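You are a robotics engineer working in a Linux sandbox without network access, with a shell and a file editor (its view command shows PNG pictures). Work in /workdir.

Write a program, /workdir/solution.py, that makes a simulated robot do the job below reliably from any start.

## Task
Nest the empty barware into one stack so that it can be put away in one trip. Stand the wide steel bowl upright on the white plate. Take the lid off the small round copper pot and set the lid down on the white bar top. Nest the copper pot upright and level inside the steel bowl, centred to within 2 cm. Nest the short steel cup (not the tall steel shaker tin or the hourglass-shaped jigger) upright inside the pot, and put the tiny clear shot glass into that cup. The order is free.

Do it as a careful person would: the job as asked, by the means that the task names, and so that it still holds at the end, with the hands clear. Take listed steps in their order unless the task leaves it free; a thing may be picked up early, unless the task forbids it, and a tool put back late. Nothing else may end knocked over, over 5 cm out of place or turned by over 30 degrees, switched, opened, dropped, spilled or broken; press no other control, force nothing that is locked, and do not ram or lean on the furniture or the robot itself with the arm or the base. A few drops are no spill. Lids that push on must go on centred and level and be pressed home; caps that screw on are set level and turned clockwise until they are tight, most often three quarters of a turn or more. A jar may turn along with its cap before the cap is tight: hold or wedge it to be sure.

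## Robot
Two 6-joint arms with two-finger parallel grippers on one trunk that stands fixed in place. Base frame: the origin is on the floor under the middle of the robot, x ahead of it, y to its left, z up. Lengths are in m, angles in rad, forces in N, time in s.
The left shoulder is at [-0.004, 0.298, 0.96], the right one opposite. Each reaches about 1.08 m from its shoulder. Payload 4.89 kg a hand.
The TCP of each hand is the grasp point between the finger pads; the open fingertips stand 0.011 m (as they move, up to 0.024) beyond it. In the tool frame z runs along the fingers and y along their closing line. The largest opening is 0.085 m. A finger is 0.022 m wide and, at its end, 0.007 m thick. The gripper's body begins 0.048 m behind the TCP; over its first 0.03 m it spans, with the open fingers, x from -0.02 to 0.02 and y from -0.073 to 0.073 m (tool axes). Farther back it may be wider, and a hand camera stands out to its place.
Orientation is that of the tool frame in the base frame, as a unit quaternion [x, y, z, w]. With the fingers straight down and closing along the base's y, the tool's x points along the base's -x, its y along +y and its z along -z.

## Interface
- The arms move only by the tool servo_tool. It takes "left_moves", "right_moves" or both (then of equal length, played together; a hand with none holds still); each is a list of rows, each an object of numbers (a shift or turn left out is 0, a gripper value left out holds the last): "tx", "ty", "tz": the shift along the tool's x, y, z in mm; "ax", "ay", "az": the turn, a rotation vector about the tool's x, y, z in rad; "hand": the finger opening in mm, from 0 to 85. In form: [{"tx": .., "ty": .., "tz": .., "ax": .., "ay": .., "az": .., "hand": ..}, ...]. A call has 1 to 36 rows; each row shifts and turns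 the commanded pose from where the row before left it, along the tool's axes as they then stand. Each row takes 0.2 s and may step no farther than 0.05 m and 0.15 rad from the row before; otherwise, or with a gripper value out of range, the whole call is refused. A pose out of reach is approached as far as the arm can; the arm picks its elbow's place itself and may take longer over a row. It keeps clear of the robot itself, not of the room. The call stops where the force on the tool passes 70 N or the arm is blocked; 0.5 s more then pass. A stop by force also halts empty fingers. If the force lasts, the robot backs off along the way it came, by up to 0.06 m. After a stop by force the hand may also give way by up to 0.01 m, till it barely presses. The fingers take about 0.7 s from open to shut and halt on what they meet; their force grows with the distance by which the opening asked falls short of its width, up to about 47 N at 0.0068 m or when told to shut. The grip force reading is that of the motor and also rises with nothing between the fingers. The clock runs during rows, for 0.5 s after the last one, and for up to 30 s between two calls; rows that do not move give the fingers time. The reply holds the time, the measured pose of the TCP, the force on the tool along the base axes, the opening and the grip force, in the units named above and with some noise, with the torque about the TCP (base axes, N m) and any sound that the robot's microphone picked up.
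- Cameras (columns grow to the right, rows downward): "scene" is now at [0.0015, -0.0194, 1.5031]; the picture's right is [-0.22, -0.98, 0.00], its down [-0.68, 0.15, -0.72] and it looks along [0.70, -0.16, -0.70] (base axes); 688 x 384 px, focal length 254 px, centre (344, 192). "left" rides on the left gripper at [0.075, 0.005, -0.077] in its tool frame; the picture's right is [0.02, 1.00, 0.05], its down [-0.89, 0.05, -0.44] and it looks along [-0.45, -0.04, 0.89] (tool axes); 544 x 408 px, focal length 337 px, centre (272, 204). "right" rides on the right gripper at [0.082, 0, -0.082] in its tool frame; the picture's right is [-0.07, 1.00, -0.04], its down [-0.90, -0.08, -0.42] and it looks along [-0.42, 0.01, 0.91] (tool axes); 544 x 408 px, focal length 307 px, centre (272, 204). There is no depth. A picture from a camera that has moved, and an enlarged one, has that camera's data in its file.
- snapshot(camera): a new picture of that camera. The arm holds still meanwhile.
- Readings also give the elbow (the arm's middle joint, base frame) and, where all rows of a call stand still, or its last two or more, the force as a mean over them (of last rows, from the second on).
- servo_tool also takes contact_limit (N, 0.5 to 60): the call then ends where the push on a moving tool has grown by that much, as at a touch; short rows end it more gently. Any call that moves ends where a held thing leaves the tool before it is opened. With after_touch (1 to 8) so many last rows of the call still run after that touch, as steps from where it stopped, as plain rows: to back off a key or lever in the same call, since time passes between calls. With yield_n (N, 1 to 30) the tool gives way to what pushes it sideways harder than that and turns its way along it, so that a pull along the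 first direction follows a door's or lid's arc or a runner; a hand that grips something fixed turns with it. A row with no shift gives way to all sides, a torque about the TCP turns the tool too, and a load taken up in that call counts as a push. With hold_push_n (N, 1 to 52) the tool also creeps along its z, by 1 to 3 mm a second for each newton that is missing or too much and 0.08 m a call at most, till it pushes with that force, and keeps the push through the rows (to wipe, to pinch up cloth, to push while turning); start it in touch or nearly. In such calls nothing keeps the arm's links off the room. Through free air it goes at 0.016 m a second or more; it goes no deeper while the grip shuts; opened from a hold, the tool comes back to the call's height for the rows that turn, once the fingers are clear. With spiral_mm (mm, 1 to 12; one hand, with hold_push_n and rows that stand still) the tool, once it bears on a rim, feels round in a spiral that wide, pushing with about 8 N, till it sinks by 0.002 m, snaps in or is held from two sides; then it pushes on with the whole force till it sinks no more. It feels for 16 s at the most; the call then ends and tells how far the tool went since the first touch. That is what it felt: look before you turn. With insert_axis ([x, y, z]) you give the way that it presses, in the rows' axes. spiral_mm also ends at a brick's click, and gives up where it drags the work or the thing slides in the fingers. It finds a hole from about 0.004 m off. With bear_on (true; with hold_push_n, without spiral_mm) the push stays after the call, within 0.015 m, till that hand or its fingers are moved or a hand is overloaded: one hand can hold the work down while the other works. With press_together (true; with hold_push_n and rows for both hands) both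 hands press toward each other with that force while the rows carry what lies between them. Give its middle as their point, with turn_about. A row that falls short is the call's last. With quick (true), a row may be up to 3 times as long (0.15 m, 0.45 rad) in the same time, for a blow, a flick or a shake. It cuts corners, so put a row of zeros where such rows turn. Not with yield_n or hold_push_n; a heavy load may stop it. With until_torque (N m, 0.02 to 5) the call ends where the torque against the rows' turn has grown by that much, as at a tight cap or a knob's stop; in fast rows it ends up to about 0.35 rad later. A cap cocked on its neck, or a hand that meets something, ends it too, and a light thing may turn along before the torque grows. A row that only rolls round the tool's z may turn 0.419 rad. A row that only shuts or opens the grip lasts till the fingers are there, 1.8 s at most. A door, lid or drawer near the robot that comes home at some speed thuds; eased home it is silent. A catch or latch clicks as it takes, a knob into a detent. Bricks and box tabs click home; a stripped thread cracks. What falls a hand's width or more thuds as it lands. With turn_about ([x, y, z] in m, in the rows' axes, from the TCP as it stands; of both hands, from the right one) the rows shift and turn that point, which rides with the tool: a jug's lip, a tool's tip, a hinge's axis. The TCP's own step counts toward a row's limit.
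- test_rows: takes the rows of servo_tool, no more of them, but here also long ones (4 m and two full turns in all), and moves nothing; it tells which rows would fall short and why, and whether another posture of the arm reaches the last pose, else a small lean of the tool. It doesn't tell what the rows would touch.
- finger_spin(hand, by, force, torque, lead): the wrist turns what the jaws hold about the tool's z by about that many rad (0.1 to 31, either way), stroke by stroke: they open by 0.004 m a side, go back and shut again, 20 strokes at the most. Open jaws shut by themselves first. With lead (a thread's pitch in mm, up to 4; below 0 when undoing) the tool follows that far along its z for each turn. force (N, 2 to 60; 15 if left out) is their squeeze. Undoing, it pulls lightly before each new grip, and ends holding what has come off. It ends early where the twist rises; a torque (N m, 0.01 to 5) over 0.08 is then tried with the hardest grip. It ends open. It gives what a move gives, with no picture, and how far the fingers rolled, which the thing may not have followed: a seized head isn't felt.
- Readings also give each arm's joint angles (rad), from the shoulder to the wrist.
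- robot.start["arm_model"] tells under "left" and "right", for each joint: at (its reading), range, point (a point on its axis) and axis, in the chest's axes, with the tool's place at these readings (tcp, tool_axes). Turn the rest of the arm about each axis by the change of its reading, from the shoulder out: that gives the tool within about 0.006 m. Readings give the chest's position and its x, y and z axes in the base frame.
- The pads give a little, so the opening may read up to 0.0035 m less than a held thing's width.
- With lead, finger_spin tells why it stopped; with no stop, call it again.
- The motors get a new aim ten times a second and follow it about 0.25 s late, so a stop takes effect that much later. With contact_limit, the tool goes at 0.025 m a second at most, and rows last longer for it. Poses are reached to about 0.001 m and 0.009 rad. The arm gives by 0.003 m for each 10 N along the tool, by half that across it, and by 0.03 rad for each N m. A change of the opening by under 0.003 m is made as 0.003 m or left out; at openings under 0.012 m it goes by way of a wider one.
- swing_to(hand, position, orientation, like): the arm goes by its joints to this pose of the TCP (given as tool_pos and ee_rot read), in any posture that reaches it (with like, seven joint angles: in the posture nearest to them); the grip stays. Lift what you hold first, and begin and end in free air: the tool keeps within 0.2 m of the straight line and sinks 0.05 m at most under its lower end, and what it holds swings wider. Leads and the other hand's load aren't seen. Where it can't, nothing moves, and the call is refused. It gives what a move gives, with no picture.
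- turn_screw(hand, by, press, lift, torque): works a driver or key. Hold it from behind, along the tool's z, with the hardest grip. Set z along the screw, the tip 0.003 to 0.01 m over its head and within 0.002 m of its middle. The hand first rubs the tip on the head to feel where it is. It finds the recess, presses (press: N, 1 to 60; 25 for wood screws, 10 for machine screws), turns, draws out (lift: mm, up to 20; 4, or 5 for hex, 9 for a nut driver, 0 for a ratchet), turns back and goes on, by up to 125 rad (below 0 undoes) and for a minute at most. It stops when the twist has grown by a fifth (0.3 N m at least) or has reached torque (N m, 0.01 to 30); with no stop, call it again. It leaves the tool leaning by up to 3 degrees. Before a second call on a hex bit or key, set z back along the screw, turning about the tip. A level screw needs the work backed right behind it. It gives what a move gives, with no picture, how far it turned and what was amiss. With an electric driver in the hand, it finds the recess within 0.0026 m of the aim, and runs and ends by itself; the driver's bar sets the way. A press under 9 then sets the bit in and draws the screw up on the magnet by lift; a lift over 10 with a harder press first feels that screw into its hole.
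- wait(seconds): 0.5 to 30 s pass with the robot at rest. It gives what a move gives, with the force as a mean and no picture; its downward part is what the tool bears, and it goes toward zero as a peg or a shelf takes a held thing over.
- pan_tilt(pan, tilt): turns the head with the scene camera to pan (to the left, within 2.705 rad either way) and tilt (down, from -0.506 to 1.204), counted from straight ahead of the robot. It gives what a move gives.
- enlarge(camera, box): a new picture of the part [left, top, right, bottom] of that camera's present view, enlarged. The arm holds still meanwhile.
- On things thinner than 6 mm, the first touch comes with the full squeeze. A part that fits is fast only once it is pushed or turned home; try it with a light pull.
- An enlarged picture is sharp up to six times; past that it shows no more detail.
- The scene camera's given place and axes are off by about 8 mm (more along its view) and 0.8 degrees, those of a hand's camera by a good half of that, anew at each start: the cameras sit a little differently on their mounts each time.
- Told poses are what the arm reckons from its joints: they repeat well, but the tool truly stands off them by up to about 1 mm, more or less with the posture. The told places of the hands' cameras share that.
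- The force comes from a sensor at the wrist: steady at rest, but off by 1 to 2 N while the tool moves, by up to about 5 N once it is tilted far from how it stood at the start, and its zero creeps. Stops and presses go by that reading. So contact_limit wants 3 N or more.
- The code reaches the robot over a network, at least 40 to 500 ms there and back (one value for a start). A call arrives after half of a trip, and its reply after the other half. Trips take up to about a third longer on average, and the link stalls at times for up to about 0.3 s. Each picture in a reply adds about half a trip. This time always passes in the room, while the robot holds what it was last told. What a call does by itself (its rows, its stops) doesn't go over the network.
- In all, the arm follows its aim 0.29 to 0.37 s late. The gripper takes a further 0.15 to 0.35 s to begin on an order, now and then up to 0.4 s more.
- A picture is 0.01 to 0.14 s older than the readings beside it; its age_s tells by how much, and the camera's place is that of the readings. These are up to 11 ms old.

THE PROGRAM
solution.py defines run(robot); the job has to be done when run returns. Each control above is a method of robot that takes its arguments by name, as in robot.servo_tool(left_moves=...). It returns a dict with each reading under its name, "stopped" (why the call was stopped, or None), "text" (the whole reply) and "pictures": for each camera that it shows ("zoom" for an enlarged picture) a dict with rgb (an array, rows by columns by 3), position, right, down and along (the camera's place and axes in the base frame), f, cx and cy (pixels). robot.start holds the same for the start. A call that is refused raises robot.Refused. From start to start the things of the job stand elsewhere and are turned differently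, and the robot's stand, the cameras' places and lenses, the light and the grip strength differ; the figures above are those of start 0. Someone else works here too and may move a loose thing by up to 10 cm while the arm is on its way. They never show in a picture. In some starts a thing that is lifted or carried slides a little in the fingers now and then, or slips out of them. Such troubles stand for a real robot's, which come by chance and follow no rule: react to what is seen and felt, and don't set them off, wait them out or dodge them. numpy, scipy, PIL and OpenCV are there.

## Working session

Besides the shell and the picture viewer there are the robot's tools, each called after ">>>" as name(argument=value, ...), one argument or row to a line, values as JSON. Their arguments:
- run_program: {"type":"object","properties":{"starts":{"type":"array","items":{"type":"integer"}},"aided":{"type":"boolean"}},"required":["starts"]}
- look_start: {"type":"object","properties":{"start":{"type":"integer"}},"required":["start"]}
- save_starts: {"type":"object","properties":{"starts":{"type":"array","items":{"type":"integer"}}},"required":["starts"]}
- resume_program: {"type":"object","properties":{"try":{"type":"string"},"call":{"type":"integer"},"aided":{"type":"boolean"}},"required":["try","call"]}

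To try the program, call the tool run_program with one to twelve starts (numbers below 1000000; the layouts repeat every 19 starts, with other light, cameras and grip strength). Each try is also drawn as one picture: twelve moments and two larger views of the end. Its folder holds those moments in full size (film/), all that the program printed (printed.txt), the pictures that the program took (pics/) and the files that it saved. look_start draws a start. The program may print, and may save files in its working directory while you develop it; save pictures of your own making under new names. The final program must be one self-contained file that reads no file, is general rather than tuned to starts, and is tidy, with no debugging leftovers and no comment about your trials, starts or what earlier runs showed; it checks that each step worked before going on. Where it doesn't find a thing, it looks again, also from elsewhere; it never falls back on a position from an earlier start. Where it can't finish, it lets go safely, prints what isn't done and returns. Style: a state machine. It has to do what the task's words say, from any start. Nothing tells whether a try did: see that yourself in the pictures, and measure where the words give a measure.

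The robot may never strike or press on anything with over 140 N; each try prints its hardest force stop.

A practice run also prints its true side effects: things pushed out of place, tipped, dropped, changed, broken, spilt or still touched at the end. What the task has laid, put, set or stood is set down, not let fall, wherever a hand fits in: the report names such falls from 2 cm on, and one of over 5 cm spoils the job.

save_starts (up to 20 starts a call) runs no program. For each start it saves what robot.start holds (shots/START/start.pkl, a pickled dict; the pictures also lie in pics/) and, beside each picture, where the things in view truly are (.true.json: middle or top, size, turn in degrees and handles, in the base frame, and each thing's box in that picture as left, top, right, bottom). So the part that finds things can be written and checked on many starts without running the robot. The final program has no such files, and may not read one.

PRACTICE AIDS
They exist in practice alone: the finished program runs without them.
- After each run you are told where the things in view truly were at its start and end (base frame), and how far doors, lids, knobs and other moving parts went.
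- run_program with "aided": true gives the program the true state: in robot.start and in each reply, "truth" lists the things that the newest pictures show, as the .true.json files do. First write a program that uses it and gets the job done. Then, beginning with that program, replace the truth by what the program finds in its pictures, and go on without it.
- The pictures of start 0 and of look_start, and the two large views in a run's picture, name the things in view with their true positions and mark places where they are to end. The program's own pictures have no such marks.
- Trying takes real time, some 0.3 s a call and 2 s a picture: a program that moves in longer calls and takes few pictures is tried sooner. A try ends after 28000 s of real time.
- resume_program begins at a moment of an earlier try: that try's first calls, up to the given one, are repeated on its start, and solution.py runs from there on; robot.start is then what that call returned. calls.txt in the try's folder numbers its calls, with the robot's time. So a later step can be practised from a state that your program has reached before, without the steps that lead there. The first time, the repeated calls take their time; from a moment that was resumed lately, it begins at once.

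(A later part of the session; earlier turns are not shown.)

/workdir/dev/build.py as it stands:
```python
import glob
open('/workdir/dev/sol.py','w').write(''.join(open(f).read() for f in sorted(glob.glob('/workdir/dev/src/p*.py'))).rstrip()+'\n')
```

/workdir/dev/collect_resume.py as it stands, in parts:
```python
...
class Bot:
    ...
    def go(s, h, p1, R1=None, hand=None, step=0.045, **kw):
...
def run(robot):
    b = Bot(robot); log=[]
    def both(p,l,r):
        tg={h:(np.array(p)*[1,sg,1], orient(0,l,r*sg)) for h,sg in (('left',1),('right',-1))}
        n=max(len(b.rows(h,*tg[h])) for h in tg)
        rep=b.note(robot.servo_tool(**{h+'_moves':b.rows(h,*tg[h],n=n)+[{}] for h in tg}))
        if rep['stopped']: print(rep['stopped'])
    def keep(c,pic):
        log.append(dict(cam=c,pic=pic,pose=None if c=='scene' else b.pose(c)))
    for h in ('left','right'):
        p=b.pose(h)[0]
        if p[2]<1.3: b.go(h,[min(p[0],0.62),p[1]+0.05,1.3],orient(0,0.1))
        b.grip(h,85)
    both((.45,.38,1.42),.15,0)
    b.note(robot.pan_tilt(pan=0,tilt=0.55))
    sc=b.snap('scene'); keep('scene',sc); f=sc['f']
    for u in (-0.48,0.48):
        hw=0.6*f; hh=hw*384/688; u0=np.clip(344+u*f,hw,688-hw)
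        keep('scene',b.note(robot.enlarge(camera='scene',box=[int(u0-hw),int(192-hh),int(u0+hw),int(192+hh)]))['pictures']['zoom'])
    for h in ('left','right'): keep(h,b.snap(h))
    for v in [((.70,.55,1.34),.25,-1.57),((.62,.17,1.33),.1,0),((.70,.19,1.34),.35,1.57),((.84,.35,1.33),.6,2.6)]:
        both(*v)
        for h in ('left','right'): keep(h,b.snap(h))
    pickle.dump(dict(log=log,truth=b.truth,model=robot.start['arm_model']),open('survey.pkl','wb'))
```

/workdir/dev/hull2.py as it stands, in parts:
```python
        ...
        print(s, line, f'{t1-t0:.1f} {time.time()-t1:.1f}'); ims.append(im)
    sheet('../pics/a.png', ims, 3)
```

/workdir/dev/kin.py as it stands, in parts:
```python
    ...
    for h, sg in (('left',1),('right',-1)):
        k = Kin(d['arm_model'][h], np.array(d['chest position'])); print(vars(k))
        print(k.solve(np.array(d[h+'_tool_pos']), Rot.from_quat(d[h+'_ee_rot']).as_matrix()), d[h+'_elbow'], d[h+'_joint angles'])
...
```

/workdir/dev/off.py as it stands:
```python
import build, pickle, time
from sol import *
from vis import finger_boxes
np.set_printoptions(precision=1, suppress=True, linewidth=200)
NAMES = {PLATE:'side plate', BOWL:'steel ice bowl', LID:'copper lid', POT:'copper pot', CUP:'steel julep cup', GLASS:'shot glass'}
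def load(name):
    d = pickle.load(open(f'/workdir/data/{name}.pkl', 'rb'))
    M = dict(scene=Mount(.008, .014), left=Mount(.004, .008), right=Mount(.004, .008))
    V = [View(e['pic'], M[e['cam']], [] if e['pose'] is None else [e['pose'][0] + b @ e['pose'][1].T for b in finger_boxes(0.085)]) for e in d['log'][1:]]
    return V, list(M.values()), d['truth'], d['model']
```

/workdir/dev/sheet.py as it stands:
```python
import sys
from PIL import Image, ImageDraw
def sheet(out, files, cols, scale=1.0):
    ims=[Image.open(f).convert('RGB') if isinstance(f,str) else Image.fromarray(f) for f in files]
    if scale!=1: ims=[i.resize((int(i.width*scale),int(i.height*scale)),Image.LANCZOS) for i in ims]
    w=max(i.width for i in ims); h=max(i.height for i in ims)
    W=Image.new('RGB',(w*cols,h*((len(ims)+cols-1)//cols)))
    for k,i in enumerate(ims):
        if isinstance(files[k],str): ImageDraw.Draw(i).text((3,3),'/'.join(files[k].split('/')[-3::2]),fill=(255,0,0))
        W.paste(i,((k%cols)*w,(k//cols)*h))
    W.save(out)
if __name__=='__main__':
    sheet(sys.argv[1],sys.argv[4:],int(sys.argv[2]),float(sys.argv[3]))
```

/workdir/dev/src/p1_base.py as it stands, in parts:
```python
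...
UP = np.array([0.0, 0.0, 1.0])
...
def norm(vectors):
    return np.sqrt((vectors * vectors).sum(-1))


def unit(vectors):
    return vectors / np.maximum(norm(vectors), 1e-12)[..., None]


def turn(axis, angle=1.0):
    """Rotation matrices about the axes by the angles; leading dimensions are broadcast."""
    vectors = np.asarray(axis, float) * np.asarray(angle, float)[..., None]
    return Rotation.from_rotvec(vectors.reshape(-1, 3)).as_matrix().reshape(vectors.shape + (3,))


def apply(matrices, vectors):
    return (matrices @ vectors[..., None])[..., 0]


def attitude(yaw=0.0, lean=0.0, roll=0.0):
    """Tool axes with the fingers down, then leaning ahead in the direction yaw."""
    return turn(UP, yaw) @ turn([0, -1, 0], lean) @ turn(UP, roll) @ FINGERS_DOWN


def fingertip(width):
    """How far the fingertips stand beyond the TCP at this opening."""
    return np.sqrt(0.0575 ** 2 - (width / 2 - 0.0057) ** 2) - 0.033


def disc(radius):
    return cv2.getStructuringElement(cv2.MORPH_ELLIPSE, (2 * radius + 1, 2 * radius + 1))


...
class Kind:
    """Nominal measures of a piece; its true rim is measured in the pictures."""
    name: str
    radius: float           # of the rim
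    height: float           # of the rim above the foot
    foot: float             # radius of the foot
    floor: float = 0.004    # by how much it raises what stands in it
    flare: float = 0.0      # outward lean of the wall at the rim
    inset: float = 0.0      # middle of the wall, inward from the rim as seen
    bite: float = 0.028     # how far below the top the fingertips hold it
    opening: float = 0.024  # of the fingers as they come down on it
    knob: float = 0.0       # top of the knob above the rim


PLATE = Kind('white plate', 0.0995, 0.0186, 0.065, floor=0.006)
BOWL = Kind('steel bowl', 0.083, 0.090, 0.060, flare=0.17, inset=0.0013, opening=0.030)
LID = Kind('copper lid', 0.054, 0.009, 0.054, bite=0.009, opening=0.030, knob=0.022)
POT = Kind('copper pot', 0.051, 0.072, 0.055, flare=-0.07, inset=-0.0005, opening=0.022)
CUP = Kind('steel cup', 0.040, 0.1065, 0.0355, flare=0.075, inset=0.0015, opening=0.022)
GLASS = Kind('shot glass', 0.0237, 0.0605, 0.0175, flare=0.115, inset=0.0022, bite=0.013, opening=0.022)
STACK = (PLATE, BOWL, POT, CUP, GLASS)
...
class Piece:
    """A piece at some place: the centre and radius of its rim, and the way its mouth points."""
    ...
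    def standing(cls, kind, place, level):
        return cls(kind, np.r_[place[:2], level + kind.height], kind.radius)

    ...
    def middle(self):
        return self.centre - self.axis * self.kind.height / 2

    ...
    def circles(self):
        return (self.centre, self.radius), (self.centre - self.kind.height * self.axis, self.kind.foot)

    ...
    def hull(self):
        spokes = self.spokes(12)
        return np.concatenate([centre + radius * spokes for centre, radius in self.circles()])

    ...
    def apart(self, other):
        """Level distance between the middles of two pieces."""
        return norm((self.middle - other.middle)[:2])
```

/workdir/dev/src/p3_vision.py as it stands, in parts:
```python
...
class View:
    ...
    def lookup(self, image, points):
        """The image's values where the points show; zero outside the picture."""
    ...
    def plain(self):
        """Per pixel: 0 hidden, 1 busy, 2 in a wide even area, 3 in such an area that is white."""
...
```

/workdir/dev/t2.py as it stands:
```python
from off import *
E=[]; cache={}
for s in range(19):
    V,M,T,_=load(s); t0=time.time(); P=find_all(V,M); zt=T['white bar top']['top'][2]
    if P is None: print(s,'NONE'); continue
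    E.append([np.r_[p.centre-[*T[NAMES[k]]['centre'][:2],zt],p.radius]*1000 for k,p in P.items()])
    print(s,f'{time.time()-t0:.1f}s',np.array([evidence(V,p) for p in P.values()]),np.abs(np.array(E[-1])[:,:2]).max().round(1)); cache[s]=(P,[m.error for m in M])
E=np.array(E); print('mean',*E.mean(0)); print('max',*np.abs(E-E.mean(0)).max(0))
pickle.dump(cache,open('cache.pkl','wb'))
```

```bash
cd /workdir/dev; sed -i "s/^CUP = Kind('steel cup', 0.040, 0.1065, 0.0355, flare=0.075, inset=0.0015/CUP = Kind('steel cup', 0.0397, 0.1065, 0.0355, flare=0.075, inset=0.0012/" src/p1_base.py; cat > src/p4_bar.py <<'E'
# ---------------------------------------------------------------- what stands on the bar

class Bar:
    """The bar top, the pieces as last seen, and a height map of everything else."""

    CELL = 0.01
    CORNER = np.array([0.30, -0.95, 0.0])
    CELLS = (110, 190, 48)
    TALLEST = 34  # cells; a tall bottle

    def __init__(self, pieces, views):
        self.pieces = pieces
        self.level = np.mean([pieces[kind].centre[2] - kind.height * pieces[kind].radius / kind.radius
                              for kind in (PLATE, BOWL, POT, CUP)])
        self.corner = self.CORNER + self.level * UP
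        self.chart(views)

    def chart(self, views):
        """Carve the space above the bar: it is empty wherever views look through it onto an even background."""
        cells = np.moveaxis(np.indices(self.CELLS[:2] + (self.TALLEST,)), 0, -1) * self.CELL + self.corner
        self.ground = cells[:, :, 0]
        codes = np.array([view.lookup(view.plain(), cells) for view in views])
        seen, empty, white = (codes > 0).sum(0), (codes > 1).sum(0), (codes[..., 0] > 2).sum(0)

        bare = cv2.morphologyEx((white > 0.6 * seen[..., 0]).astype(np.uint8), cv2.MORPH_OPEN, disc(2))
        patches, _ = ndimage.label(bare)
        beside = np.any([self.around(piece, 0.08) for piece in self.pieces.values()], 0)
        bare &= np.isin(patches, patches[beside])
        top = cv2.fillConvexPoly(np.zeros_like(bare), cv2.convexHull(cv2.findNonZero(bare)), 1)

        taken = np.any([self.around(piece, 0.025) for piece in self.pieces.values()], 0)
        solid = (empty <= 0.19 * seen) & ((np.maximum.accumulate(top, 0) > 0) & ~taken)[..., None]
        heights = 3 * solid[..., :3].any(-1)
        for layer in range(3, self.TALLEST):
            heights[solid[..., layer] & (heights > 0) & (heights >= 0.6 * layer)] = layer + 1
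        self.heights = heights
        self.top = top
        self.distance = ndimage.distance_transform_edt(np.arange(self.CELLS[2]) >= heights[..., None]) * self.CELL
        self.room = ndimage.distance_transform_edt((top > 0) & (heights == 0)) * self.CELL

    def around(self, piece, margin):
        """The cells of the bar top under a piece and within the margin of it."""
        return np.any([norm((self.ground - centre)[..., :2]) < radius + margin for centre, radius in piece.circles()], 0)


E
cat > t3.py <<'E'
from off import *
from sheet import sheet
import sys
cache=pickle.load(open('cache.pkl','rb')); ims=[]; bars={}
def draw(bar,T):
    H=bar.heights
    im = cv2.applyColorMap(np.clip(H/38*255, 0, 255).astype(np.uint8), cv2.COLORMAP_TURBO)[..., ::-1].copy(); im[H == 0] = 255; im[(bar.top==0)&(H==0)] = 150
    im = cv2.resize(im[::-1, ::-1], None, fx=2, fy=2, interpolation=cv2.INTER_NEAREST)
    px = lambda c: (int((0.94-c[1])*200+1), int((1.39-c[0])*200+1)); line=''
    for p in bar.pieces.values(): cv2.circle(im,px(p.centre),int(p.radius*200),(0,150,0))
    for n, t in T.items():
        if 'centre' in t and not n.endswith(('cap', 'stopper', 'cube', 'bowl', 'plate', 'lid', 'pot', 'cup', 'shot glass')):
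            c = t['centre']; cv2.circle(im, px(c), int(t['size'][0]*100), (0, 0, 0), 1)
            m = norm((bar.ground-c)[...,:2]) < t['size'][0]/2
            if m.any(): line += f" {n[:6]} {(t['foot_top_z'][1]-bar.level)*100:.0f}/{H[m].max()}({(H[m]>5).mean()*100:.0f}%)"
    return im,line
if __name__=='__main__':
  for s in range(19):
    V,M,T,model=load(s); P,err=cache[s]
    for m,e in zip(M,err): m.error=e
    t0=time.time(); bar=Bar(P,V); bars[s]=(bar,T,model)
    im,line=draw(bar,T); cv2.putText(im,str(s),(5,210),0,0.5,(0,0,0)); ims.append(im)
    print(s,f"{(bar.level-T['white bar top']['top'][2])*1000:.1f}",line,f'{time.time()-t0:.1f}s')
  sheet('../pics/a.png',ims,4); pickle.dump(bars,open('bars.pkl','wb'))
E
python3 t3.py
```

```text
Traceback (most recent call last):
  File "/workdir/dev/t3.py", line 21, in <module>
    t0=time.time(); bar=Bar(P,V); bars[s]=(bar,T,model)
                        ~~~^^^^^
  File "/workdir/dev/sol.py", line 446, in __init__
    self.level = np.mean([pieces[kind].centre[2] - kind.height * pieces[kind].radius / kind.radius
                          ~~~~~~^^^^^^
KeyError: Kind(name='steel cup', radius=0.0397, height=0.1065, foot=0.0355, floor=0.004, flare=0.075, inset=0.0012, bite=0.028, opening=0.022, knob=0.0)
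```

View /workdir/pics/a.png

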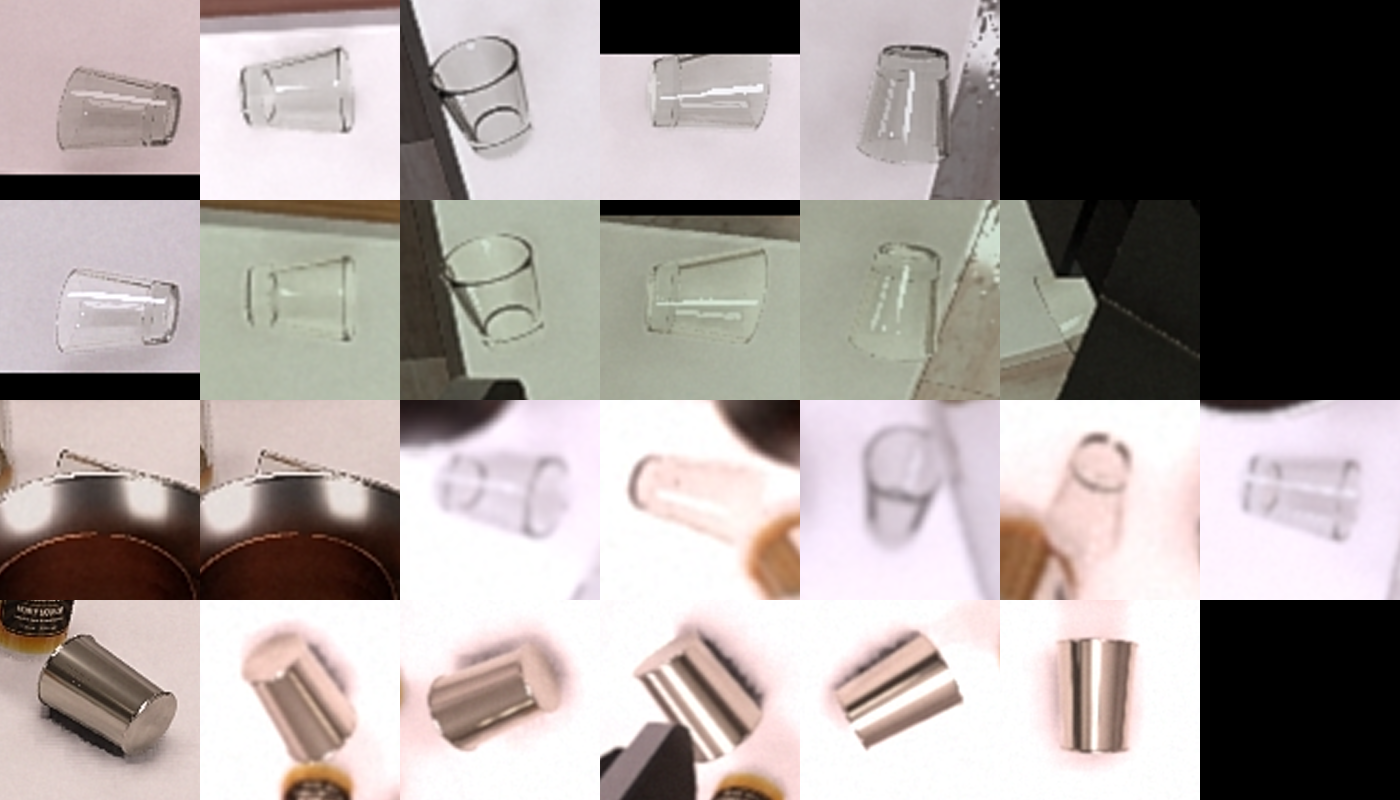

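```bash
cd /workdir/dev; python3 t2.py >/dev/null; python3 t3.py
```

```text
0 1.5  orange 25/34(100%) walnut 30/34(100%) aged r 23/34(81%) stemme 15/34(26%) 0.9s
1 0.0  coffee 23/34(100%) banana 28/33(100%) steel  14/23(100%) steel  18/21(11%) 0.9s
2 -0.2  rocks  9/34(9%) orange 25/34(100%) steel  14/29(100%) honey  21/34(100%) mixing 17/34(100%) 0.9s
3 0.1  mint a 29/34(100%) steel  15/30(100%) 0.9s
4 1.7  black  25/34(100%) steel  14/31(100%) 0.9s
5 -0.4  dry ve 27/34(100%) steel  13/34(100%) steel  18/34(97%) dry gi 21/34(100%) 0.9s
6 -0.8  gold r 28/34(100%) rocks  9/34(72%) gold t 20/24(100%) steel  14/34(100%) 0.8s
7 2.2  rested 32/34(43%) steel  14/33(100%) mixing 16/34(100%) 0.9s
8 0.3  mint a 29/34(100%) gold t 20/34(100%) blackc 30/34(100%) 0.9s
9 -1.3  aprico 20/34(100%) honey  21/33(100%) steel  14/25(100%) 0.8s
10 -2.1  coffee 23/34(100%) steel  15/34(100%) 0.9s
11 -1.2  rested 33/34(100%) liquor 28/33(100%) steel  18/32(64%) 0.9s
12 -0.2  blackc 30/34(100%) vodka  26/34(100%) steel  15/34(100%) 0.9s
13 0.7  malt w 24/34(100%) gold r 28/32(100%) orange 30/34(100%) steel  14/33(100%) 0.9s
14 1.2  0.9s
15 0.2  steel  13/34(100%) 0.9s
16 -0.8  sloe g 21/34(100%) rested 32/34(100%) blackc 30/34(100%) steel  15/34(100%) 0.9s
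17 0.4  measur 14/34(36%) orange 25/34(100%) 0.9s
18 1.8  black  25/34(100%) steel  14/30(100%) mixing 16/34(100%) dry gi 20/34(100%) 0.9s
```

View /workdir/pics/a.png

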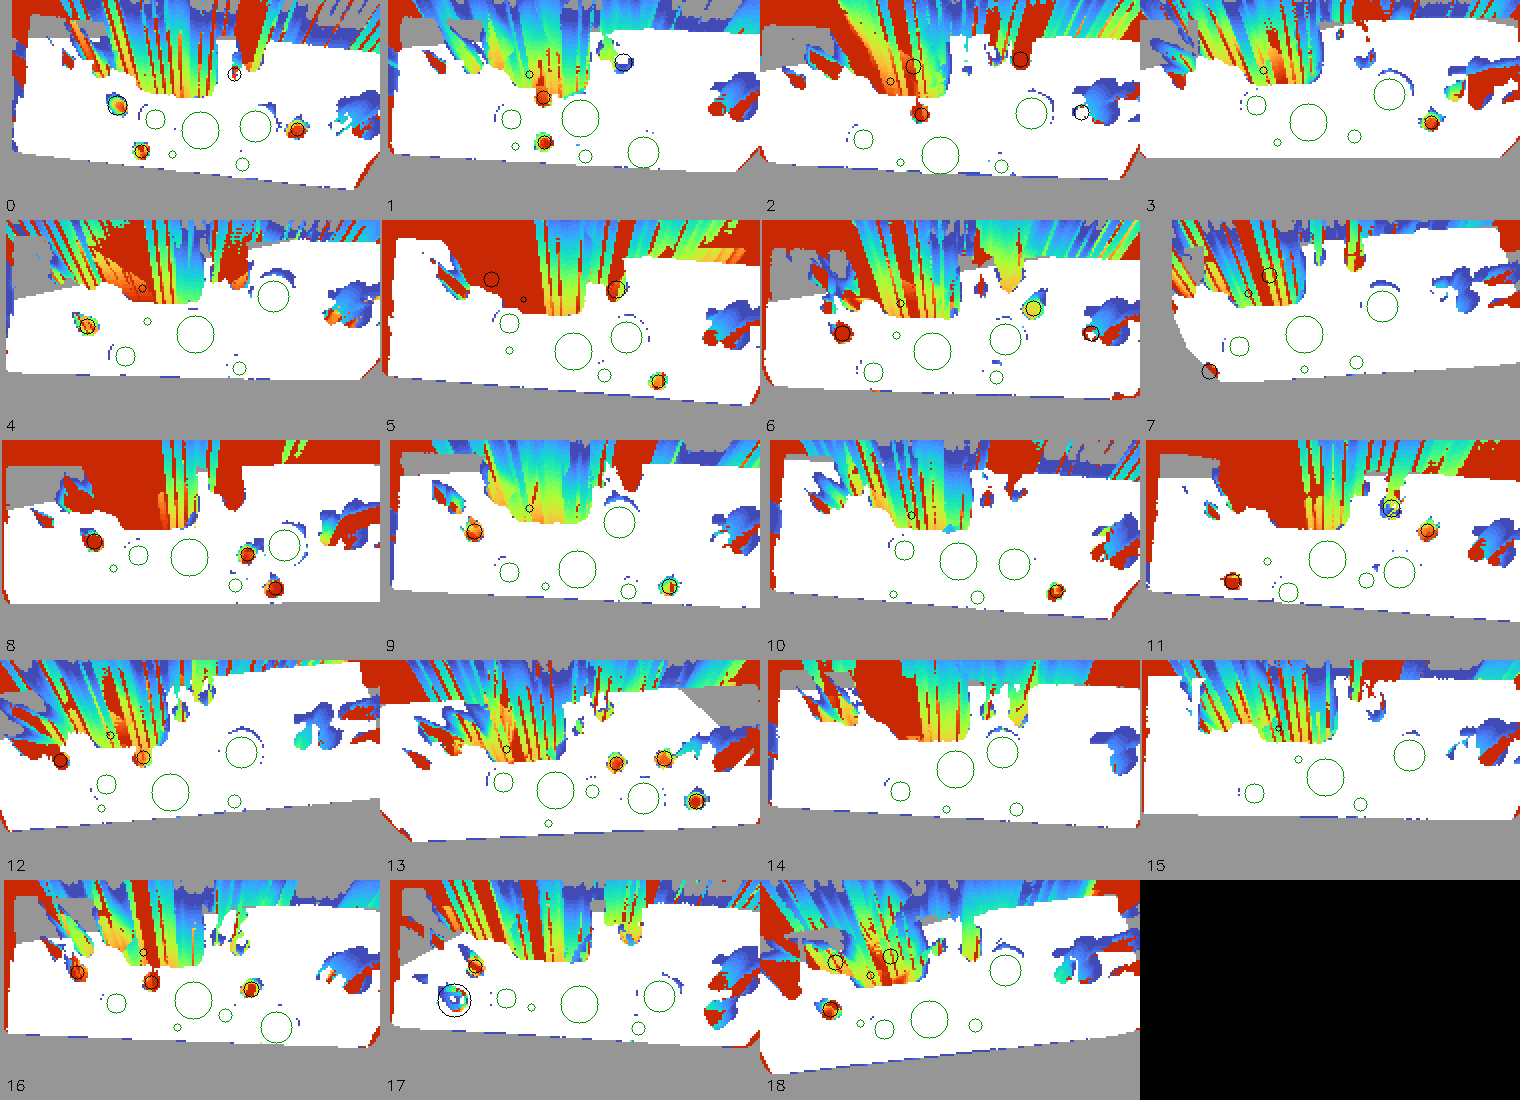

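```bash
cd /workdir/dev; cat > src/p4_bar.py <<'E'
# ---------------------------------------------------------------- what stands on the bar

class Bar:
    """The bar top, the pieces as last seen, and a height map of everything else."""

    CELL = 0.01
    CORNER = np.array([0.30, -0.95, 0.0])
    CELLS = (110, 190, 50)
    TALLEST = 34  # cells; a tall bottle

    def __init__(self, pieces, views):
        self.pieces = pieces
        self.level = np.mean([pieces[kind].centre[2] - kind.height * pieces[kind].radius / kind.radius
                              for kind in (PLATE, BOWL, POT, CUP)])
        self.corner = self.CORNER + self.level * UP
        self.chart(views)

    def chart(self, views):
        """Carve the space above the bar: it is empty wherever views look through it onto an even background."""
        cells = np.moveaxis(np.indices(self.CELLS[:2] + (self.TALLEST,)), 0, -1) * self.CELL + self.corner
        self.ground = cells[:, :, 0]
        codes = np.array([view.lookup(view.plain(), cells) for view in views])
        seen, empty, white = (codes > 0).sum(0), (codes > 1).sum(0), (codes[..., 0] > 2).sum(0)

        bare = cv2.morphologyEx((white > 0.6 * seen[..., 0]).astype(np.uint8), cv2.MORPH_OPEN, disc(2))
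        patches, _ = ndimage.label(bare)
        bare &= np.isin(patches, patches[self.near_pieces(0.08)])
        top = cv2.fillConvexPoly(np.zeros_like(bare), cv2.convexHull(cv2.findNonZero(bare)), 1) > 0
        behind_edge = np.cumsum(ndimage.maximum_filter1d(top, 21, axis=1), 0) > 2

        solid = (empty <= 0.19 * seen) & (behind_edge & ~self.near_pieces(0.025))[..., None]
        heights = 3 * solid[..., :3].any(-1).astype(np.uint8)
        for layer in range(3, self.TALLEST):
            heights[solid[..., layer] & (heights >= 0.6 * layer)] = layer + 1  # bridges the clear part of a bottle
        heights[self.near_pieces(0.06) & (heights < 8)] = 0  # what the pieces hide and shade
        self.heights = cv2.morphologyEx(heights, cv2.MORPH_CLOSE, disc(2))
        self.distance = ndimage.distance_transform_edt(np.arange(self.CELLS[2]) >= self.heights[..., None]) * self.CELL
        self.room = ndimage.distance_transform_edt(top & (self.heights == 0)) * self.CELL

    def near_pieces(self, margin):
        """The cells of the bar top under the pieces and within the margin of them."""
        return self.gap_to_pieces(self.ground, self.pieces) < margin

    def gap_to_pieces(self, points, kinds):
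        """Distance from points to these pieces, each taken as upright cylinders that stand on the bar."""
        gap = np.ones(points.shape[:-1])
        for piece in (self.pieces[kind] for kind in kinds):
            above = points[..., 2] - piece.hull()[:, 2].max() - piece.kind.knob
            for centre, radius in piece.circles()[:1 + piece.lying]:
                beside = np.hypot(points[..., 0] - centre[0], points[..., 1] - centre[1]) - radius
                gap = np.minimum(gap, np.maximum(beside, above))
        return gap

    def clearance(self, centres, radii, but=()):
        """The least gap between each set of spheres and the bar with all that stands on it, but for some pieces."""
        cells = np.clip(np.rint((centres - self.corner) / self.CELL).astype(int), 0, np.array(self.CELLS) - 1)
        gap = np.minimum(self.distance[tuple(np.moveaxis(cells, -1, 0))] - self.CELL / 2, centres[..., 2] - self.level)
        return (np.minimum(gap, self.gap_to_pieces(centres, set(self.pieces) - set(but))) - radii).min(-1)

    def free_spots(self, kind):
        """Bare places near a piece where it can be stood, with a cost for each."""
        others = set(self.pieces) - {kind} - ({POT} if kind is POT else set())
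        gap = np.minimum(self.room, self.gap_to_pieces(self.ground, others)) - kind.radius
        cost = 15 * norm((self.ground - self.pieces[kind].middle)[..., :2]) + (np.maximum(0.085 - gap, 0) / 0.025) ** 2
        spots, cost = self.ground[::3, ::3].reshape(-1, 3), np.where(gap > 0.015, cost, 1e3)[::3, ::3].ravel()
        best = np.argsort(cost)[:40]
        return spots[best], cost[best]

    def nest(self, kind):
        """A piece as it stands when it is nested in the one before it in the stack."""
        below = STACK[:STACK.index(kind)]
        piece = Piece.standing(kind, self.pieces[below[-1]].centre, self.level + sum(k.floor for k in below))
        return replace(piece, radius=self.pieces[kind].radius)

    def company(self, piece):
        """The kinds of the pieces that stand in, on or under this one, and its own."""
        return {piece.kind} | {kind for kind, other in self.pieces.items() if other.apart(piece) < 0.03}

    def in_place(self, kind):
        piece = self.pieces[kind]
        if kind is LID:
            return (self.gap_to_pieces(np.r_[piece.centre[:2], self.level], STACK) > piece.radius
                    and piece.centre[2] < self.level + 0.03)
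        off = piece.centre - self.nest(kind).centre
        return norm(off[:2]) < kind.leeway and abs(off[2]) < 0.007 and piece.axis[2] > np.cos(0.09)


E
cat > src/p2_arm.py <<'E'
# ---------------------------------------------------------------- the arms

@dataclass
class Pose:
    """Place and axes of a frame, or arrays of them."""
    place: np.ndarray
    axes: np.ndarray

    def __matmul__(self, local):
        return Pose(self.place + apply(self.axes, local.place), self.axes @ local.axes)

    def __getitem__(self, index):
        shape = np.broadcast_shapes(self.place.shape[:-1], self.axes.shape[:-2])
        return Pose(np.broadcast_to(self.place, shape + (3,))[index], np.broadcast_to(self.axes, shape + (3, 3))[index])

    def points(self, local):
        return self.place[..., None, :] + local @ np.swapaxes(self.axes, -1, -2)

    def shifted(self, shift):
        return Pose(self.place + shift, self.axes)

    def raised(self, height):
        return self.shifted(np.multiply.outer(height, UP))


class Arm:
    """One arm: its readings, its geometry and its moves."""

    SLACK = 0.008  # of the reach that is left unused
    # x, y, z in the tool frame and radius: knuckles, camera, box behind it, gripper body, wrist
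    HAND = np.array([[0, 0.025, -0.035, 0.022], [0, -0.025, -0.035, 0.022], [0, 0.04, -0.065, 0.025],
                     [0, -0.04, -0.065, 0.025], [0.08, 0, -0.085, 0.03], [-0.046, 0, -0.095, 0.025],
                     [0, 0, -0.09, 0.042], [0, 0, -0.14, 0.045], [0, 0, -0.19, 0.045], [0, 0, -0.245, 0.052]])

    def __init__(self, robot, side, readings):
        self.robot, self.side, self.readings = robot, side, readings
        model = robot.start['arm_model'][side]
        joints, axes = np.array(model['point']), np.array(model['axis'])
        self.base = joints[0] + robot.start['chest position']
        self.upper, self.fore = (norm(np.cross(joints[b] - joints[a], axes[1])) for a, b in ((1, 3), (3, 4)))
        self.fore_offset, self.wrist_offset = (joints[4:6] - joints[0]) @ axes[1]
        self.wrist = abs((joints[6] - joints[5]) @ axes[5])
        self.tool = abs((model['tcp'] - joints[5]) @ axes[6])

    @property
    def pose(self):
        return Pose(np.array(self.readings[f'{self.side}_tool_pos']),
                    Rotation.from_quat(self.readings[f'{self.side}_ee_rot']).as_matrix())

    @property
    def width(self):
        return self.readings[f'{self.side}_width']

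    def mirrored(self, place, yaw, lean, roll):
        """This arm's version of a pose that is given for the left arm."""
        sign = np.sign(self.base[1])
        return Pose(np.multiply(place, (1, sign, 1)), attitude(sign * yaw, lean, sign * roll))

    def posture(self, pose):
        """With the elbow up: reach to spare, the first and last joint's angle, and the arm's plane and wrist."""
        wrist = pose.place - self.tool * pose.axes[..., 2] - self.base
        heading = (np.arctan2(wrist[..., 1], wrist[..., 0])
                   - np.arcsin(np.clip(self.wrist_offset / norm(wrist[..., :2]), -1, 1)))
        normal = np.stack([-np.sin(heading), np.cos(heading), 0 * heading], -1)
        link = unit(np.cross(pose.axes[..., 2], normal))
        roll = np.arctan2((pose.axes[..., 1] * link).sum(-1), -(pose.axes[..., 0] * link).sum(-1))
        wrist = wrist - self.wrist * link - self.wrist_offset * normal
        return self.upper + self.fore - norm(wrist), heading, roll, normal, wrist

    def spheres(self, pose):
        """Centres and radii of spheres that cover the hand behind its fingers, the wrist and the forearm."""
        *_, normal, wrist = self.posture(pose)
        span = norm(wrist)[..., None]
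        cosine = np.clip((self.upper ** 2 + span ** 2 - self.fore ** 2) / (2 * self.upper * span), -1, 1)
        elbow = self.upper / span * (cosine * wrist + np.sqrt(1 - cosine ** 2) * np.cross(wrist, normal))
        arm = [wrist + part * self.wrist_offset * normal for part in (1, 0.5)]
        arm += [wrist + part * (elbow - wrist) + self.fore_offset * normal for part in np.linspace(0, 1, 7)]
        return (np.concatenate([pose.points(self.HAND[:, :3]), self.base + np.stack(arm, -2)], -2),
                np.r_[self.HAND[:, 3], [0.052] * 8, 0.07])

    def covers(self):
        """Sets of points whose hulls hold the fingers and, apart from them, the rest of the arm."""
        half, tip = self.width / 2, fingertip(self.width) + 0.005
        pad = list(product((-0.016, 0.016), (half - 0.005, half + 0.018), (tip, tip - 0.05)))
        knuckle = [(x, y, z) for x in (-0.025, 0.025) for y, z in
                   ((half - 0.005, tip - 0.043), (half + 0.038, tip - 0.049), (0.075, -0.07), (0.01, -0.06))]
        fingers = [self.pose.points(np.multiply(part, (1, side, 1))) for part in (pad, knuckle) for side in (1, -1)]
        ball = unit(np.array(list(product((-1.0, 0.0, 1.0), repeat=3))))
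        return fingers, [centre + 1.15 * radius * ball for centre, radius in zip(*self.spheres(self.pose))]

    def within_reach(self, pose, pivot):
        """The pose, tipped toward the shoulder about a point in the tool frame as far as reach asks; and the angle."""
        pivot = pose.place + apply(pose.axes, pivot)
        hinge = unit(np.cross(pivot - self.base, UP))
        tipped, angle = pose, 0.0
        for _ in range(5):
            angle = np.clip(angle + (self.SLACK - self.posture(tipped)[0]) / 0.27, 0, 1)
            tilt = turn(hinge, angle)
            tipped = Pose(pivot + apply(tilt, pose.place - pivot), tilt @ pose.axes)
        return tipped, angle

    def rows(self, poses, step):
        """Rows for servo_tool that lead from the present pose through these."""
        rows, last = [], self.pose
        for pose in poses:
            shift, swing = pose.place - last.place, Rotation.from_matrix(last.axes.T @ pose.axes).as_rotvec()
            count = int(max(norm(shift) / step, norm(swing) / 0.14)) + 1
            for done in range(count):
                row = np.r_[1000 * shift @ last.axes @ turn(swing, done / count), swing] / count
                rows.append(dict(zip(('tx', 'ty', 'tz', 'ax', 'ay', 'az'), row.tolist())))
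            last = pose
        return rows

    def move(self, poses, step=0.045, opening=None, **limits):
        """Go through the poses; returns why the move stopped early, or None."""
        rows = self.rows(poses, step) + [{}]
        if opening is not None:
            rows[0]['hand'] = 1000 * opening
        return play({self: rows}, **limits)

    def grip(self, opening):
        play({self: [{'hand': 1000 * opening}, {}]})


def play(rows, **limits):
    """Run the rows of one or both arms in as many calls as they need; returns why they stopped early, or None."""
    count = max(map(len, rows.values()))
    arm = next(iter(rows))
    for first in range(0, count, 36):
        moves = {f'{each.side}_moves': (own + [{}] * (count - len(own)))[first:first + 36] for each, own in rows.items()}
        reply = arm.robot.servo_tool(**moves, **limits)
        arm.readings.update(reply)
        if reply['stopped']:
            return reply['stopped']
    return None


E
cat > src/p5_plan.py <<'E'
# ---------------------------------------------------------------- planning

CRUISE = 0.40  # height of the empty hand's TCP above the bar; it clears a tall bottle
HOVER = 0.03   # gap that fingertips or a load keep above what they are about to enter


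@dataclass
class Plan:
    """How one arm takes a piece and where it stands it."""
    arm: Arm
    hold: Pose      # the tool in the frame of the piece's rim
    opening: float
    spins: tuple    # turn of the hold about the piece's axis where it is taken and where it is put
    goal: Piece

    def tool(self, piece, end):
        return Pose(piece.centre, piece.frame @ turn(UP, self.spins[end])) @ self.hold

    def held(self, pose):
        """The piece in the hand when that is at this pose."""
        axes = pose.axes @ self.hold.axes.T
        return replace(self.goal, centre=pose.place - axes @ self.hold.place, axis=axes[:, 2])

    @property
    def pivot(self):
        return load_middle(self.goal.kind, self.hold)

    def column(self, pose, start, end):
        """Poses within reach that lead from one height above the pose to another."""
        heights = np.linspace(start, end, int(abs(end - start) / 0.04) + 2)[1:]
        return list(self.arm.within_reach(pose.raised(heights), self.pivot)[0])


def load_middle(kind, hold):
    return (-kind.height / 2 * UP - hold.place) @ hold.axes


def holds(piece):
    """Ways to hold a piece, as (tool pose in the frame of its rim, opening, cost)."""
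    kind = piece.kind
    for roll in (0, np.pi):
        if piece.lying:  # across the body and aslant, so that the hand is above it before and after it is righted
            for slant in (0.45, 0.6, 0.75, 0.9, 1.05):
                place = -min(0.45 * kind.height, 0.04) * UP - [0.004, 0, 0]
                yield Pose(place, attitude(0, slant, roll)), min(2 * piece.radius + 0.025, 0.085), 10 * (slant - 0.75) ** 2
        elif kind is LID:
            for lean in (0, 0.2, 0.4):
                axes = attitude(0, lean, roll)
                yield Pose((kind.knob - kind.bite) * UP - fingertip(0.013) * axes[:, 2], axes), kind.opening, 20 * lean ** 2
        else:
            wall = turn([-1, 0, 0], kind.flare)
            for lean in (0, 0.15, -0.15, 0.3, -0.3, 0.5, -0.5):
                axes = wall @ attitude(0, lean, roll)
                bite = min(kind.bite, 0.033 - 0.02 * np.tan(abs(lean)))  # keeps the finger links off the rim
                place = [0, piece.radius - kind.inset, 0] + (bite - fingertip(0.005)) * axes[:, 2]
                yield Pose(place, axes), kind.opening, 20 * lean ** 2


def crowding(gap):
    """The cost of passing something by this gap."""
    return (np.maximum(0.04 - gap, 0) / 0.015) ** 2 + (np.maximum(0.02 - gap, 0) / 0.005) ** 2


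def strain(arm, bar, piece, hold, spins):
    """The cost of each way to stand over a piece with this hold, the way down to it included."""
    pose = Pose(piece.centre, piece.frame @ turn(UP, spins)) @ hold
    spare, _, roll, *_ = arm.posture(pose)
    column, tip = arm.within_reach(pose.raised([[0], [0.05], [0.11], [0.19], [0.27]]), load_middle(piece.kind, hold))
    gap = bar.clearance(*arm.spheres(column), but=bar.company(piece)).min(0)
    roll = np.abs(np.unwrap(arm.posture(column)[2], axis=0)).max(0)
    return (crowding(gap) + 0.2 * roll + 100 * (roll > 2.75) + 4 * tip[2]
            + 2000 * np.maximum(arm.SLACK - spare, 0) + 30 * np.maximum(0.025 - spare, 0))


def choose_plan(arms, bar, piece, goals):
    """The cheapest arm, hold and spins that take the piece to one of the goals, given as (piece, cost)."""
    spins = np.arange(24) * np.pi / 12
    options = []
    for arm, (hold, opening, cost) in product(arms, list(holds(piece))):
        take = strain(arm, bar, piece, hold, spins[:1] if piece.lying else spins)
        options.append((cost + take, arm, hold, opening))
    best, plan = np.inf, None
    for (take, arm, hold, opening), (goal, cost) in product(sorted(options, key=lambda o: o[0].min()), goals):
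        if take.min() + cost < best:
            twist = 0.3 * (1 - np.cos(spins[:len(take), None] - spins)) * (not piece.lying)
            total = cost + take[:, None] + strain(arm, bar, goal, hold, spins) + twist
            if total.min() < best:
                best = total.min()
                plan = Plan(arm, hold, opening, tuple(spins[list(divmod(total.argmin(), len(spins)))]), goal)
    return plan, best


def cheapest_path(cost, start, end):
    """The cells on the cheapest way through a grid of costs."""
    number = np.arange(cost.size).reshape(cost.shape)
    padded = np.pad(number, 1, constant_values=-1)
    edges = []
    for step in list(product(range(3), repeat=3))[:13]:
        other = padded[tuple(slice(s, s + n) for s, n in zip(step, cost.shape))]
        a, b = number[other >= 0], other[other >= 0]
        edges.append((norm(np.array(step) - 1) * (cost.flat[a] + cost.flat[b]), a, b))
    weight, a, b = map(np.concatenate, zip(*edges))
    graph = sparse.csr_matrix((weight, (a, b)), (cost.size, cost.size))
    _, toward_end = dijkstra(graph, directed=False, indices=number[end], return_predecessors=True)
    path = [number[start]]
    while toward_end[path[-1]] >= 0:
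        path.append(toward_end[path[-1]])
    return np.unravel_index(path, cost.shape)


def route(plan, bar, start, end):
    """Poses that carry the held piece from start to end, around tall things and no higher than it must go."""
    arm, cell = plan.arm, 0.02
    first, last = (pose.points(plan.pivot[None])[0] for pose in (start, end))

    # The turn about the vertical goes the way that keeps the wrist off its stop; the rest of the turn rights the piece.
    *_, z, w = Rotation.from_matrix(end.axes @ start.axes.T).as_quat()
    (_, heading0, roll0, *_), (_, heading1, roll1, *_) = arm.posture(start), arm.posture(end)
    yaw = np.unwrap([heading1 - heading0 - roll1 + roll0, 2 * np.arctan2(z, w)])[1]
    rest = Rotation.from_matrix(turn(UP, -yaw) @ end.axes @ start.axes.T).as_rotvec()

    def carried(middles):
        gone, left = norm((middles - first)[..., :2]), norm((middles - last)[..., :2])
        part = gone / (gone + left + 1e-9)
        axes = turn(UP, part * yaw) @ turn(rest, part) @ start.axes
        return arm.within_reach(Pose(middles - apply(axes, plan.pivot), axes), plan.pivot)

    way = (last - first) * (1, 1, 0)
    steps = max(int(norm(way) / cell), 6)
    beyond = cell * np.arange(1, 6)
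    along = np.r_[-beyond[::-1], np.linspace(0, norm(way), steps + 1), norm(way) + beyond]
    aside = cell * np.arange(-12, 13)
    lowest = min(first[2], last[2], bar.level + HOVER + plan.goal.kind.height / 2)
    levels = np.arange(lowest, bar.level + CRUISE + 0.04, cell)
    ends = [np.abs(levels - middle[2]).argmin() for middle in (first, last)]
    levels[ends] = first[2], last[2]
    grid = (first * (1, 1, 0) + along[:, None, None, None] * unit(way)
            + aside[:, None, None] * np.cross(UP, unit(way)) + levels[:, None] * UP)

    poses, tip = carried(grid)
    load = (plan.held(start).hull() - start.place) @ start.axes
    but = {plan.goal.kind}
    gap = np.minimum(bar.clearance(*arm.spheres(poses), but), bar.clearance(poses.points(load), 0, but))
    cost = (1 + 20 * (levels - lowest) + 3 * tip + 4 * crowding(gap + 0.005)
            + 2000 * np.maximum(-arm.posture(poses)[0], 0))
    path = grid[cheapest_path(cost, (len(beyond), len(aside) // 2, ends[0]),
                              (len(beyond) + steps, len(aside) // 2, ends[1]))]
    path[1:-1] = (path[:-2] + 2 * path[1:-1] + path[2:]) / 4
    return [start, *carried(path[1:-1])[0], end]


E
python3 - <<'E'
s=open('src/p1_base.py').read()
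s=s.replace("    knob: float = 0.0       # top of the knob above the rim\n","    knob: float = 0.0       # top of the knob above the rim\n    leeway: float = 0.015   # how far off the middle it may stand in the stack\n")
s=s.replace("inset=-0.0005, opening=0.022)","inset=-0.0005, leeway=0.012)").replace(", opening=0.022)",")").replace("opening: float = 0.024","opening: float = 0.022")
open('src/p1_base.py','w').write(s)
s=open('src/p4_bar.py').read()
s=s.replace(" - ({POT} if kind is POT else set())","")
open('src/p4_bar.py','w').write(s)
s=open('t3.py').read().replace("(bar.top==0)","(bar.room==0)"); open('t3.py','w').write(s)
E
cat > t4.py <<'E'
from off import *
from t3 import draw, sheet
import types, sys
bars=pickle.load(open('bars.pkl','rb')); ims=[]
px = lambda c: (int((0.94-c[1])*200+1), int((1.39-c[0])*200+1))
for s,(bar,T,model) in bars.items():
    robot=types.SimpleNamespace(start={'arm_model':model,'chest position':[0,0,0.9598]})
    arms=[Arm(robot,h,{}) for h in ('left','right')]; im,_=draw(bar,T); line=''; t0=time.time()
    bott=[(np.array(t['centre'][:2]),max(t['size'][:2])/2,t['foot_top_z'][1]) for n,t in T.items() if 'centre' in t and n not in NAMES.values()]
    for kind in (BOWL,LID,POT,CUP,GLASS):
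        piece=bar.pieces[kind]
        goals=[(Piece.standing(kind,p,bar.level),c) for p,c in zip(*bar.free_spots(kind))] if kind is LID else [(bar.nest(kind),0)]
        plan,cost=choose_plan(arms,bar,piece,goals)
        lift=HOVER+(0 if kind is LID else max(bar.pieces[k].centre[2] for k in STACK[:STACK.index(kind)])-plan.goal.circles()[1][0][2])
        a=plan.column(plan.tool(piece,0),0,HOVER)[-1]; b=plan.column(plan.tool(plan.goal,1),0,lift)[-1]
        path=route(plan,bar,a,b)
        H=[plan.held(p) for p in path]; hmax=max(h.hull()[:,2].min() for h in H)-bar.level
        g=1
        for p in path+[plan.tool(piece,0),plan.tool(plan.goal,1)]:
            C,R=plan.arm.spheres(p); C=np.r_[C,plan.held(p).hull()]; R=np.r_[R,np.zeros(24)]
            for c,r,top in bott: g=min(g,(np.hypot(np.maximum(norm(C[:,:2]-c)-r,0),np.maximum(C[:,2]-top,0))-R).min())
        for h0,h1 in zip(H,H[1:]): cv2.line(im,px(h0.middle),px(h1.middle),(255,0,255) if h0.hull()[:,2].min()-bar.level>0.06 else (0,0,0))
        cv2.circle(im,px(plan.goal.centre),int(kind.radius*200),(200,120,0)) if kind is LID else 0
        line+=f" | {plan.arm.side[0]} {cost:.1f} l{abs(plan.hold.axes[0,2]):.1f} h{hmax*100:.0f} t{np.arccos(min(min(h.axis[2] for h in H),1)):.2f} g{g*100:.0f} r{max(abs(plan.arm.posture(p)[2]) for p in path):.1f}"
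        bar.pieces[kind]=plan.goal
    print(s,line,f'{time.time()-t0:.0f}s'); cv2.putText(im,str(s),(5,210),0,0.5,(0,0,0)); ims.append(im)
sheet('../pics/a.png',ims,4)
E
python3 t2.py >/dev/null; python3 t3.py > /dev/null; python3 t4.py
```

```text
0  | r 0.1 l0.0 h5 t0.00 g9 r0.1 | l 6.0 l0.0 h21 t0.00 g1 r0.7 | r 2.1 l0.3 h13 t0.00 g8 r0.2 | r 0.0 l0.0 h13 t0.00 g19 r0.1 | r 0.2 l0.0 h15 t0.00 g8 r0.8 1s
1  | r 0.1 l0.0 h5 t0.00 g10 r0.1 | l 2.9 l0.0 h11 t0.00 g10 r0.1 | l 44.7 l0.3 h27 t0.13 g1 r1.2 | r 0.1 l0.0 h13 t0.00 g14 r0.2 | r 3.9 l0.3 h15 t0.00 g2 r0.3 1s
2  | r 0.1 l0.0 h5 t0.00 g8 r0.1 | l 2.9 l0.0 h11 t0.00 g11 r0.1 | l 0.1 l0.0 h13 t0.00 g6 r0.1 | r 0.0 l0.0 h13 t0.00 g13 r0.1 | l 0.0 l0.0 h15 t0.00 g11 r0.1 1s
3  | r 0.3 l0.0 h5 t0.00 g9 r0.7 | l 2.9 l0.0 h11 t0.00 g10 r0.1 | l 0.1 l0.0 h13 t0.00 g10 r0.1 | l 0.1 l0.0 h13 t0.00 g24 r0.5 | l 0.0 l0.0 h15 t0.00 g24 r0.1 1s
4  | r 0.5 l0.0 h5 t0.00 g25 r1.4 | l 4.0 l0.0 h11 t0.00 g14 r0.0 | l 0.6 l0.1 h13 t0.03 g12 r0.3 | r 0.2 l0.0 h13 t0.00 g29 r0.8 | l 0.5 l0.0 h15 t0.09 g7 r0.9 1s
5  | r 0.1 l0.0 h5 t0.00 g6 r0.1 | l 3.0 l0.0 h11 t0.00 g7 r0.5 | l 0.2 l0.0 h13 t0.00 g6 r0.5 | r 0.0 l0.0 h13 t0.00 g11 r0.1 | l 0.0 l0.0 h15 t0.00 g18 r0.1 1s
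6  | r 0.1 l0.0 h5 t0.00 g8 r0.1 | l 3.3 l0.0 h11 t0.00 g7 r0.0 | l 0.0 l0.0 h13 t0.00 g15 r0.1 | r 0.1 l0.0 h13 t0.01 g23 r0.4 | l 0.1 l0.0 h15 t0.00 g7 r0.2 1s
7  | r 0.3 l0.0 h5 t0.00 g22 r0.9 | l 6.8 l0.3 h18 t0.13 g2 r1.9 | l 5.2 l0.5 h13 t0.00 g5 r0.6 | l 0.1 l0.0 h13 t0.00 g17 r0.2 | l 0.0 l0.0 h15 t0.04 g24 r0.1 1s
8  | r 0.2 l0.0 h29 t0.39 g3 r0.8 | l 4.8 l0.0 h11 t0.00 g14 r0.5 | l 0.2 l0.0 h13 t0.02 g8 r0.6 | r 0.4 l0.0 h13 t0.00 g6 r0.9 | l 0.2 l0.0 h15 t0.02 g5 r0.6 1s
9  | r 0.3 l0.0 h5 t0.00 g11 r1.2 | l 3.1 l0.0 h11 t0.00 g9 r0.1 | l 0.0 l0.0 h13 t0.00 g14 r0.1 | r 0.0 l0.0 h13 t0.00 g6 r0.1 | l 0.0 l0.0 h15 t0.00 g28 r0.1 1s
10  | r 0.1 l0.0 h5 t0.00 g13 r0.2 | l 2.9 l0.0 h11 t0.00 g10 r0.0 | l 0.3 l0.0 h12 t0.05 g10 r0.6 | r 0.1 l0.0 h13 t0.01 g16 r0.1 | l 0.2 l0.0 h15 t0.04 g23 r0.6 1s
11  | r 0.1 l0.0 h5 t0.00 g7 r0.2 | l 6.7 l0.0 h11 t0.00 g3 r0.8 | l 0.1 l0.0 h13 t0.02 g9 r0.3 | r 0.2 l0.0 h13 t0.02 g25 r0.6 | l 2.6 l0.3 h15 t0.00 g4 r1.4 1s
12  | r 0.2 l0.0 h5 t0.00 g10 r0.4 | l 3.0 l0.0 h11 t0.00 g9 r0.0 | l 0.0 l0.0 h13 t0.00 g4 r0.1 | r 0.1 l0.0 h13 t0.00 g14 r0.4 | l 0.1 l0.0 h15 t0.00 g10 r0.2 1s
13  | r 0.1 l0.0 h5 t0.00 g10 r0.2 | l 2.9 l0.0 h11 t0.00 g9 r0.1 | l 0.1 l0.0 h13 t0.00 g9 r0.3 | r 0.1 l0.0 h13 t0.00 g5 r0.4 | l 0.0 l0.0 h15 t0.00 g21 r0.0 1s
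14  | r 0.2 l0.0 h5 t0.00 g40 r0.4 | l 2.9 l0.0 h11 t0.00 g21 r0.0 | l 0.8 l0.1 h12 t0.07 g34 r0.3 | r 0.3 l0.0 h13 t0.04 g44 r0.8 | r 0.3 l0.0 h15 t0.04 g45 r0.8 1s
15  | r 0.1 l0.0 h5 t0.00 g24 r0.2 | l 2.9 l0.0 h11 t0.00 g13 r0.1 | l 0.1 l0.0 h13 t0.01 g22 r0.6 | l 0.3 l0.0 h13 t0.01 g25 r0.5 | l 0.8 l0.0 h15 t0.00 g10 r2.0 1s
16  | r 0.2 l0.0 h5 t0.00 g8 r0.3 | l 2.9 l0.0 h11 t0.00 g9 r0.1 | l 0.2 l0.0 h13 t0.03 g4 r0.6 | r 0.1 l0.0 h13 t0.00 g4 r0.3 | r 0.1 l0.0 h15 t0.02 g11 r0.4 1s
17  | r 0.1 l0.0 h5 t0.00 g20 r0.2 | l 5.9 l0.0 h11 t0.00 g11 r2.5 | l 0.1 l0.0 h13 t0.01 g6 r0.4 | r 0.0 l0.0 h13 t0.01 g34 r0.1 | l 0.1 l0.0 h15 t0.01 g17 r0.4 1s
18  | r 0.2 l0.0 h5 t0.00 g25 r0.7 | l 4.5 l0.0 h11 t0.00 g7 r0.1 | l 0.0 l0.0 h13 t0.00 g18 r0.1 | l 0.0 l0.0 h13 t0.00 g24 r0.1 | l 0.1 l0.0 h15 t0.00 g9 r0.2 1s
```

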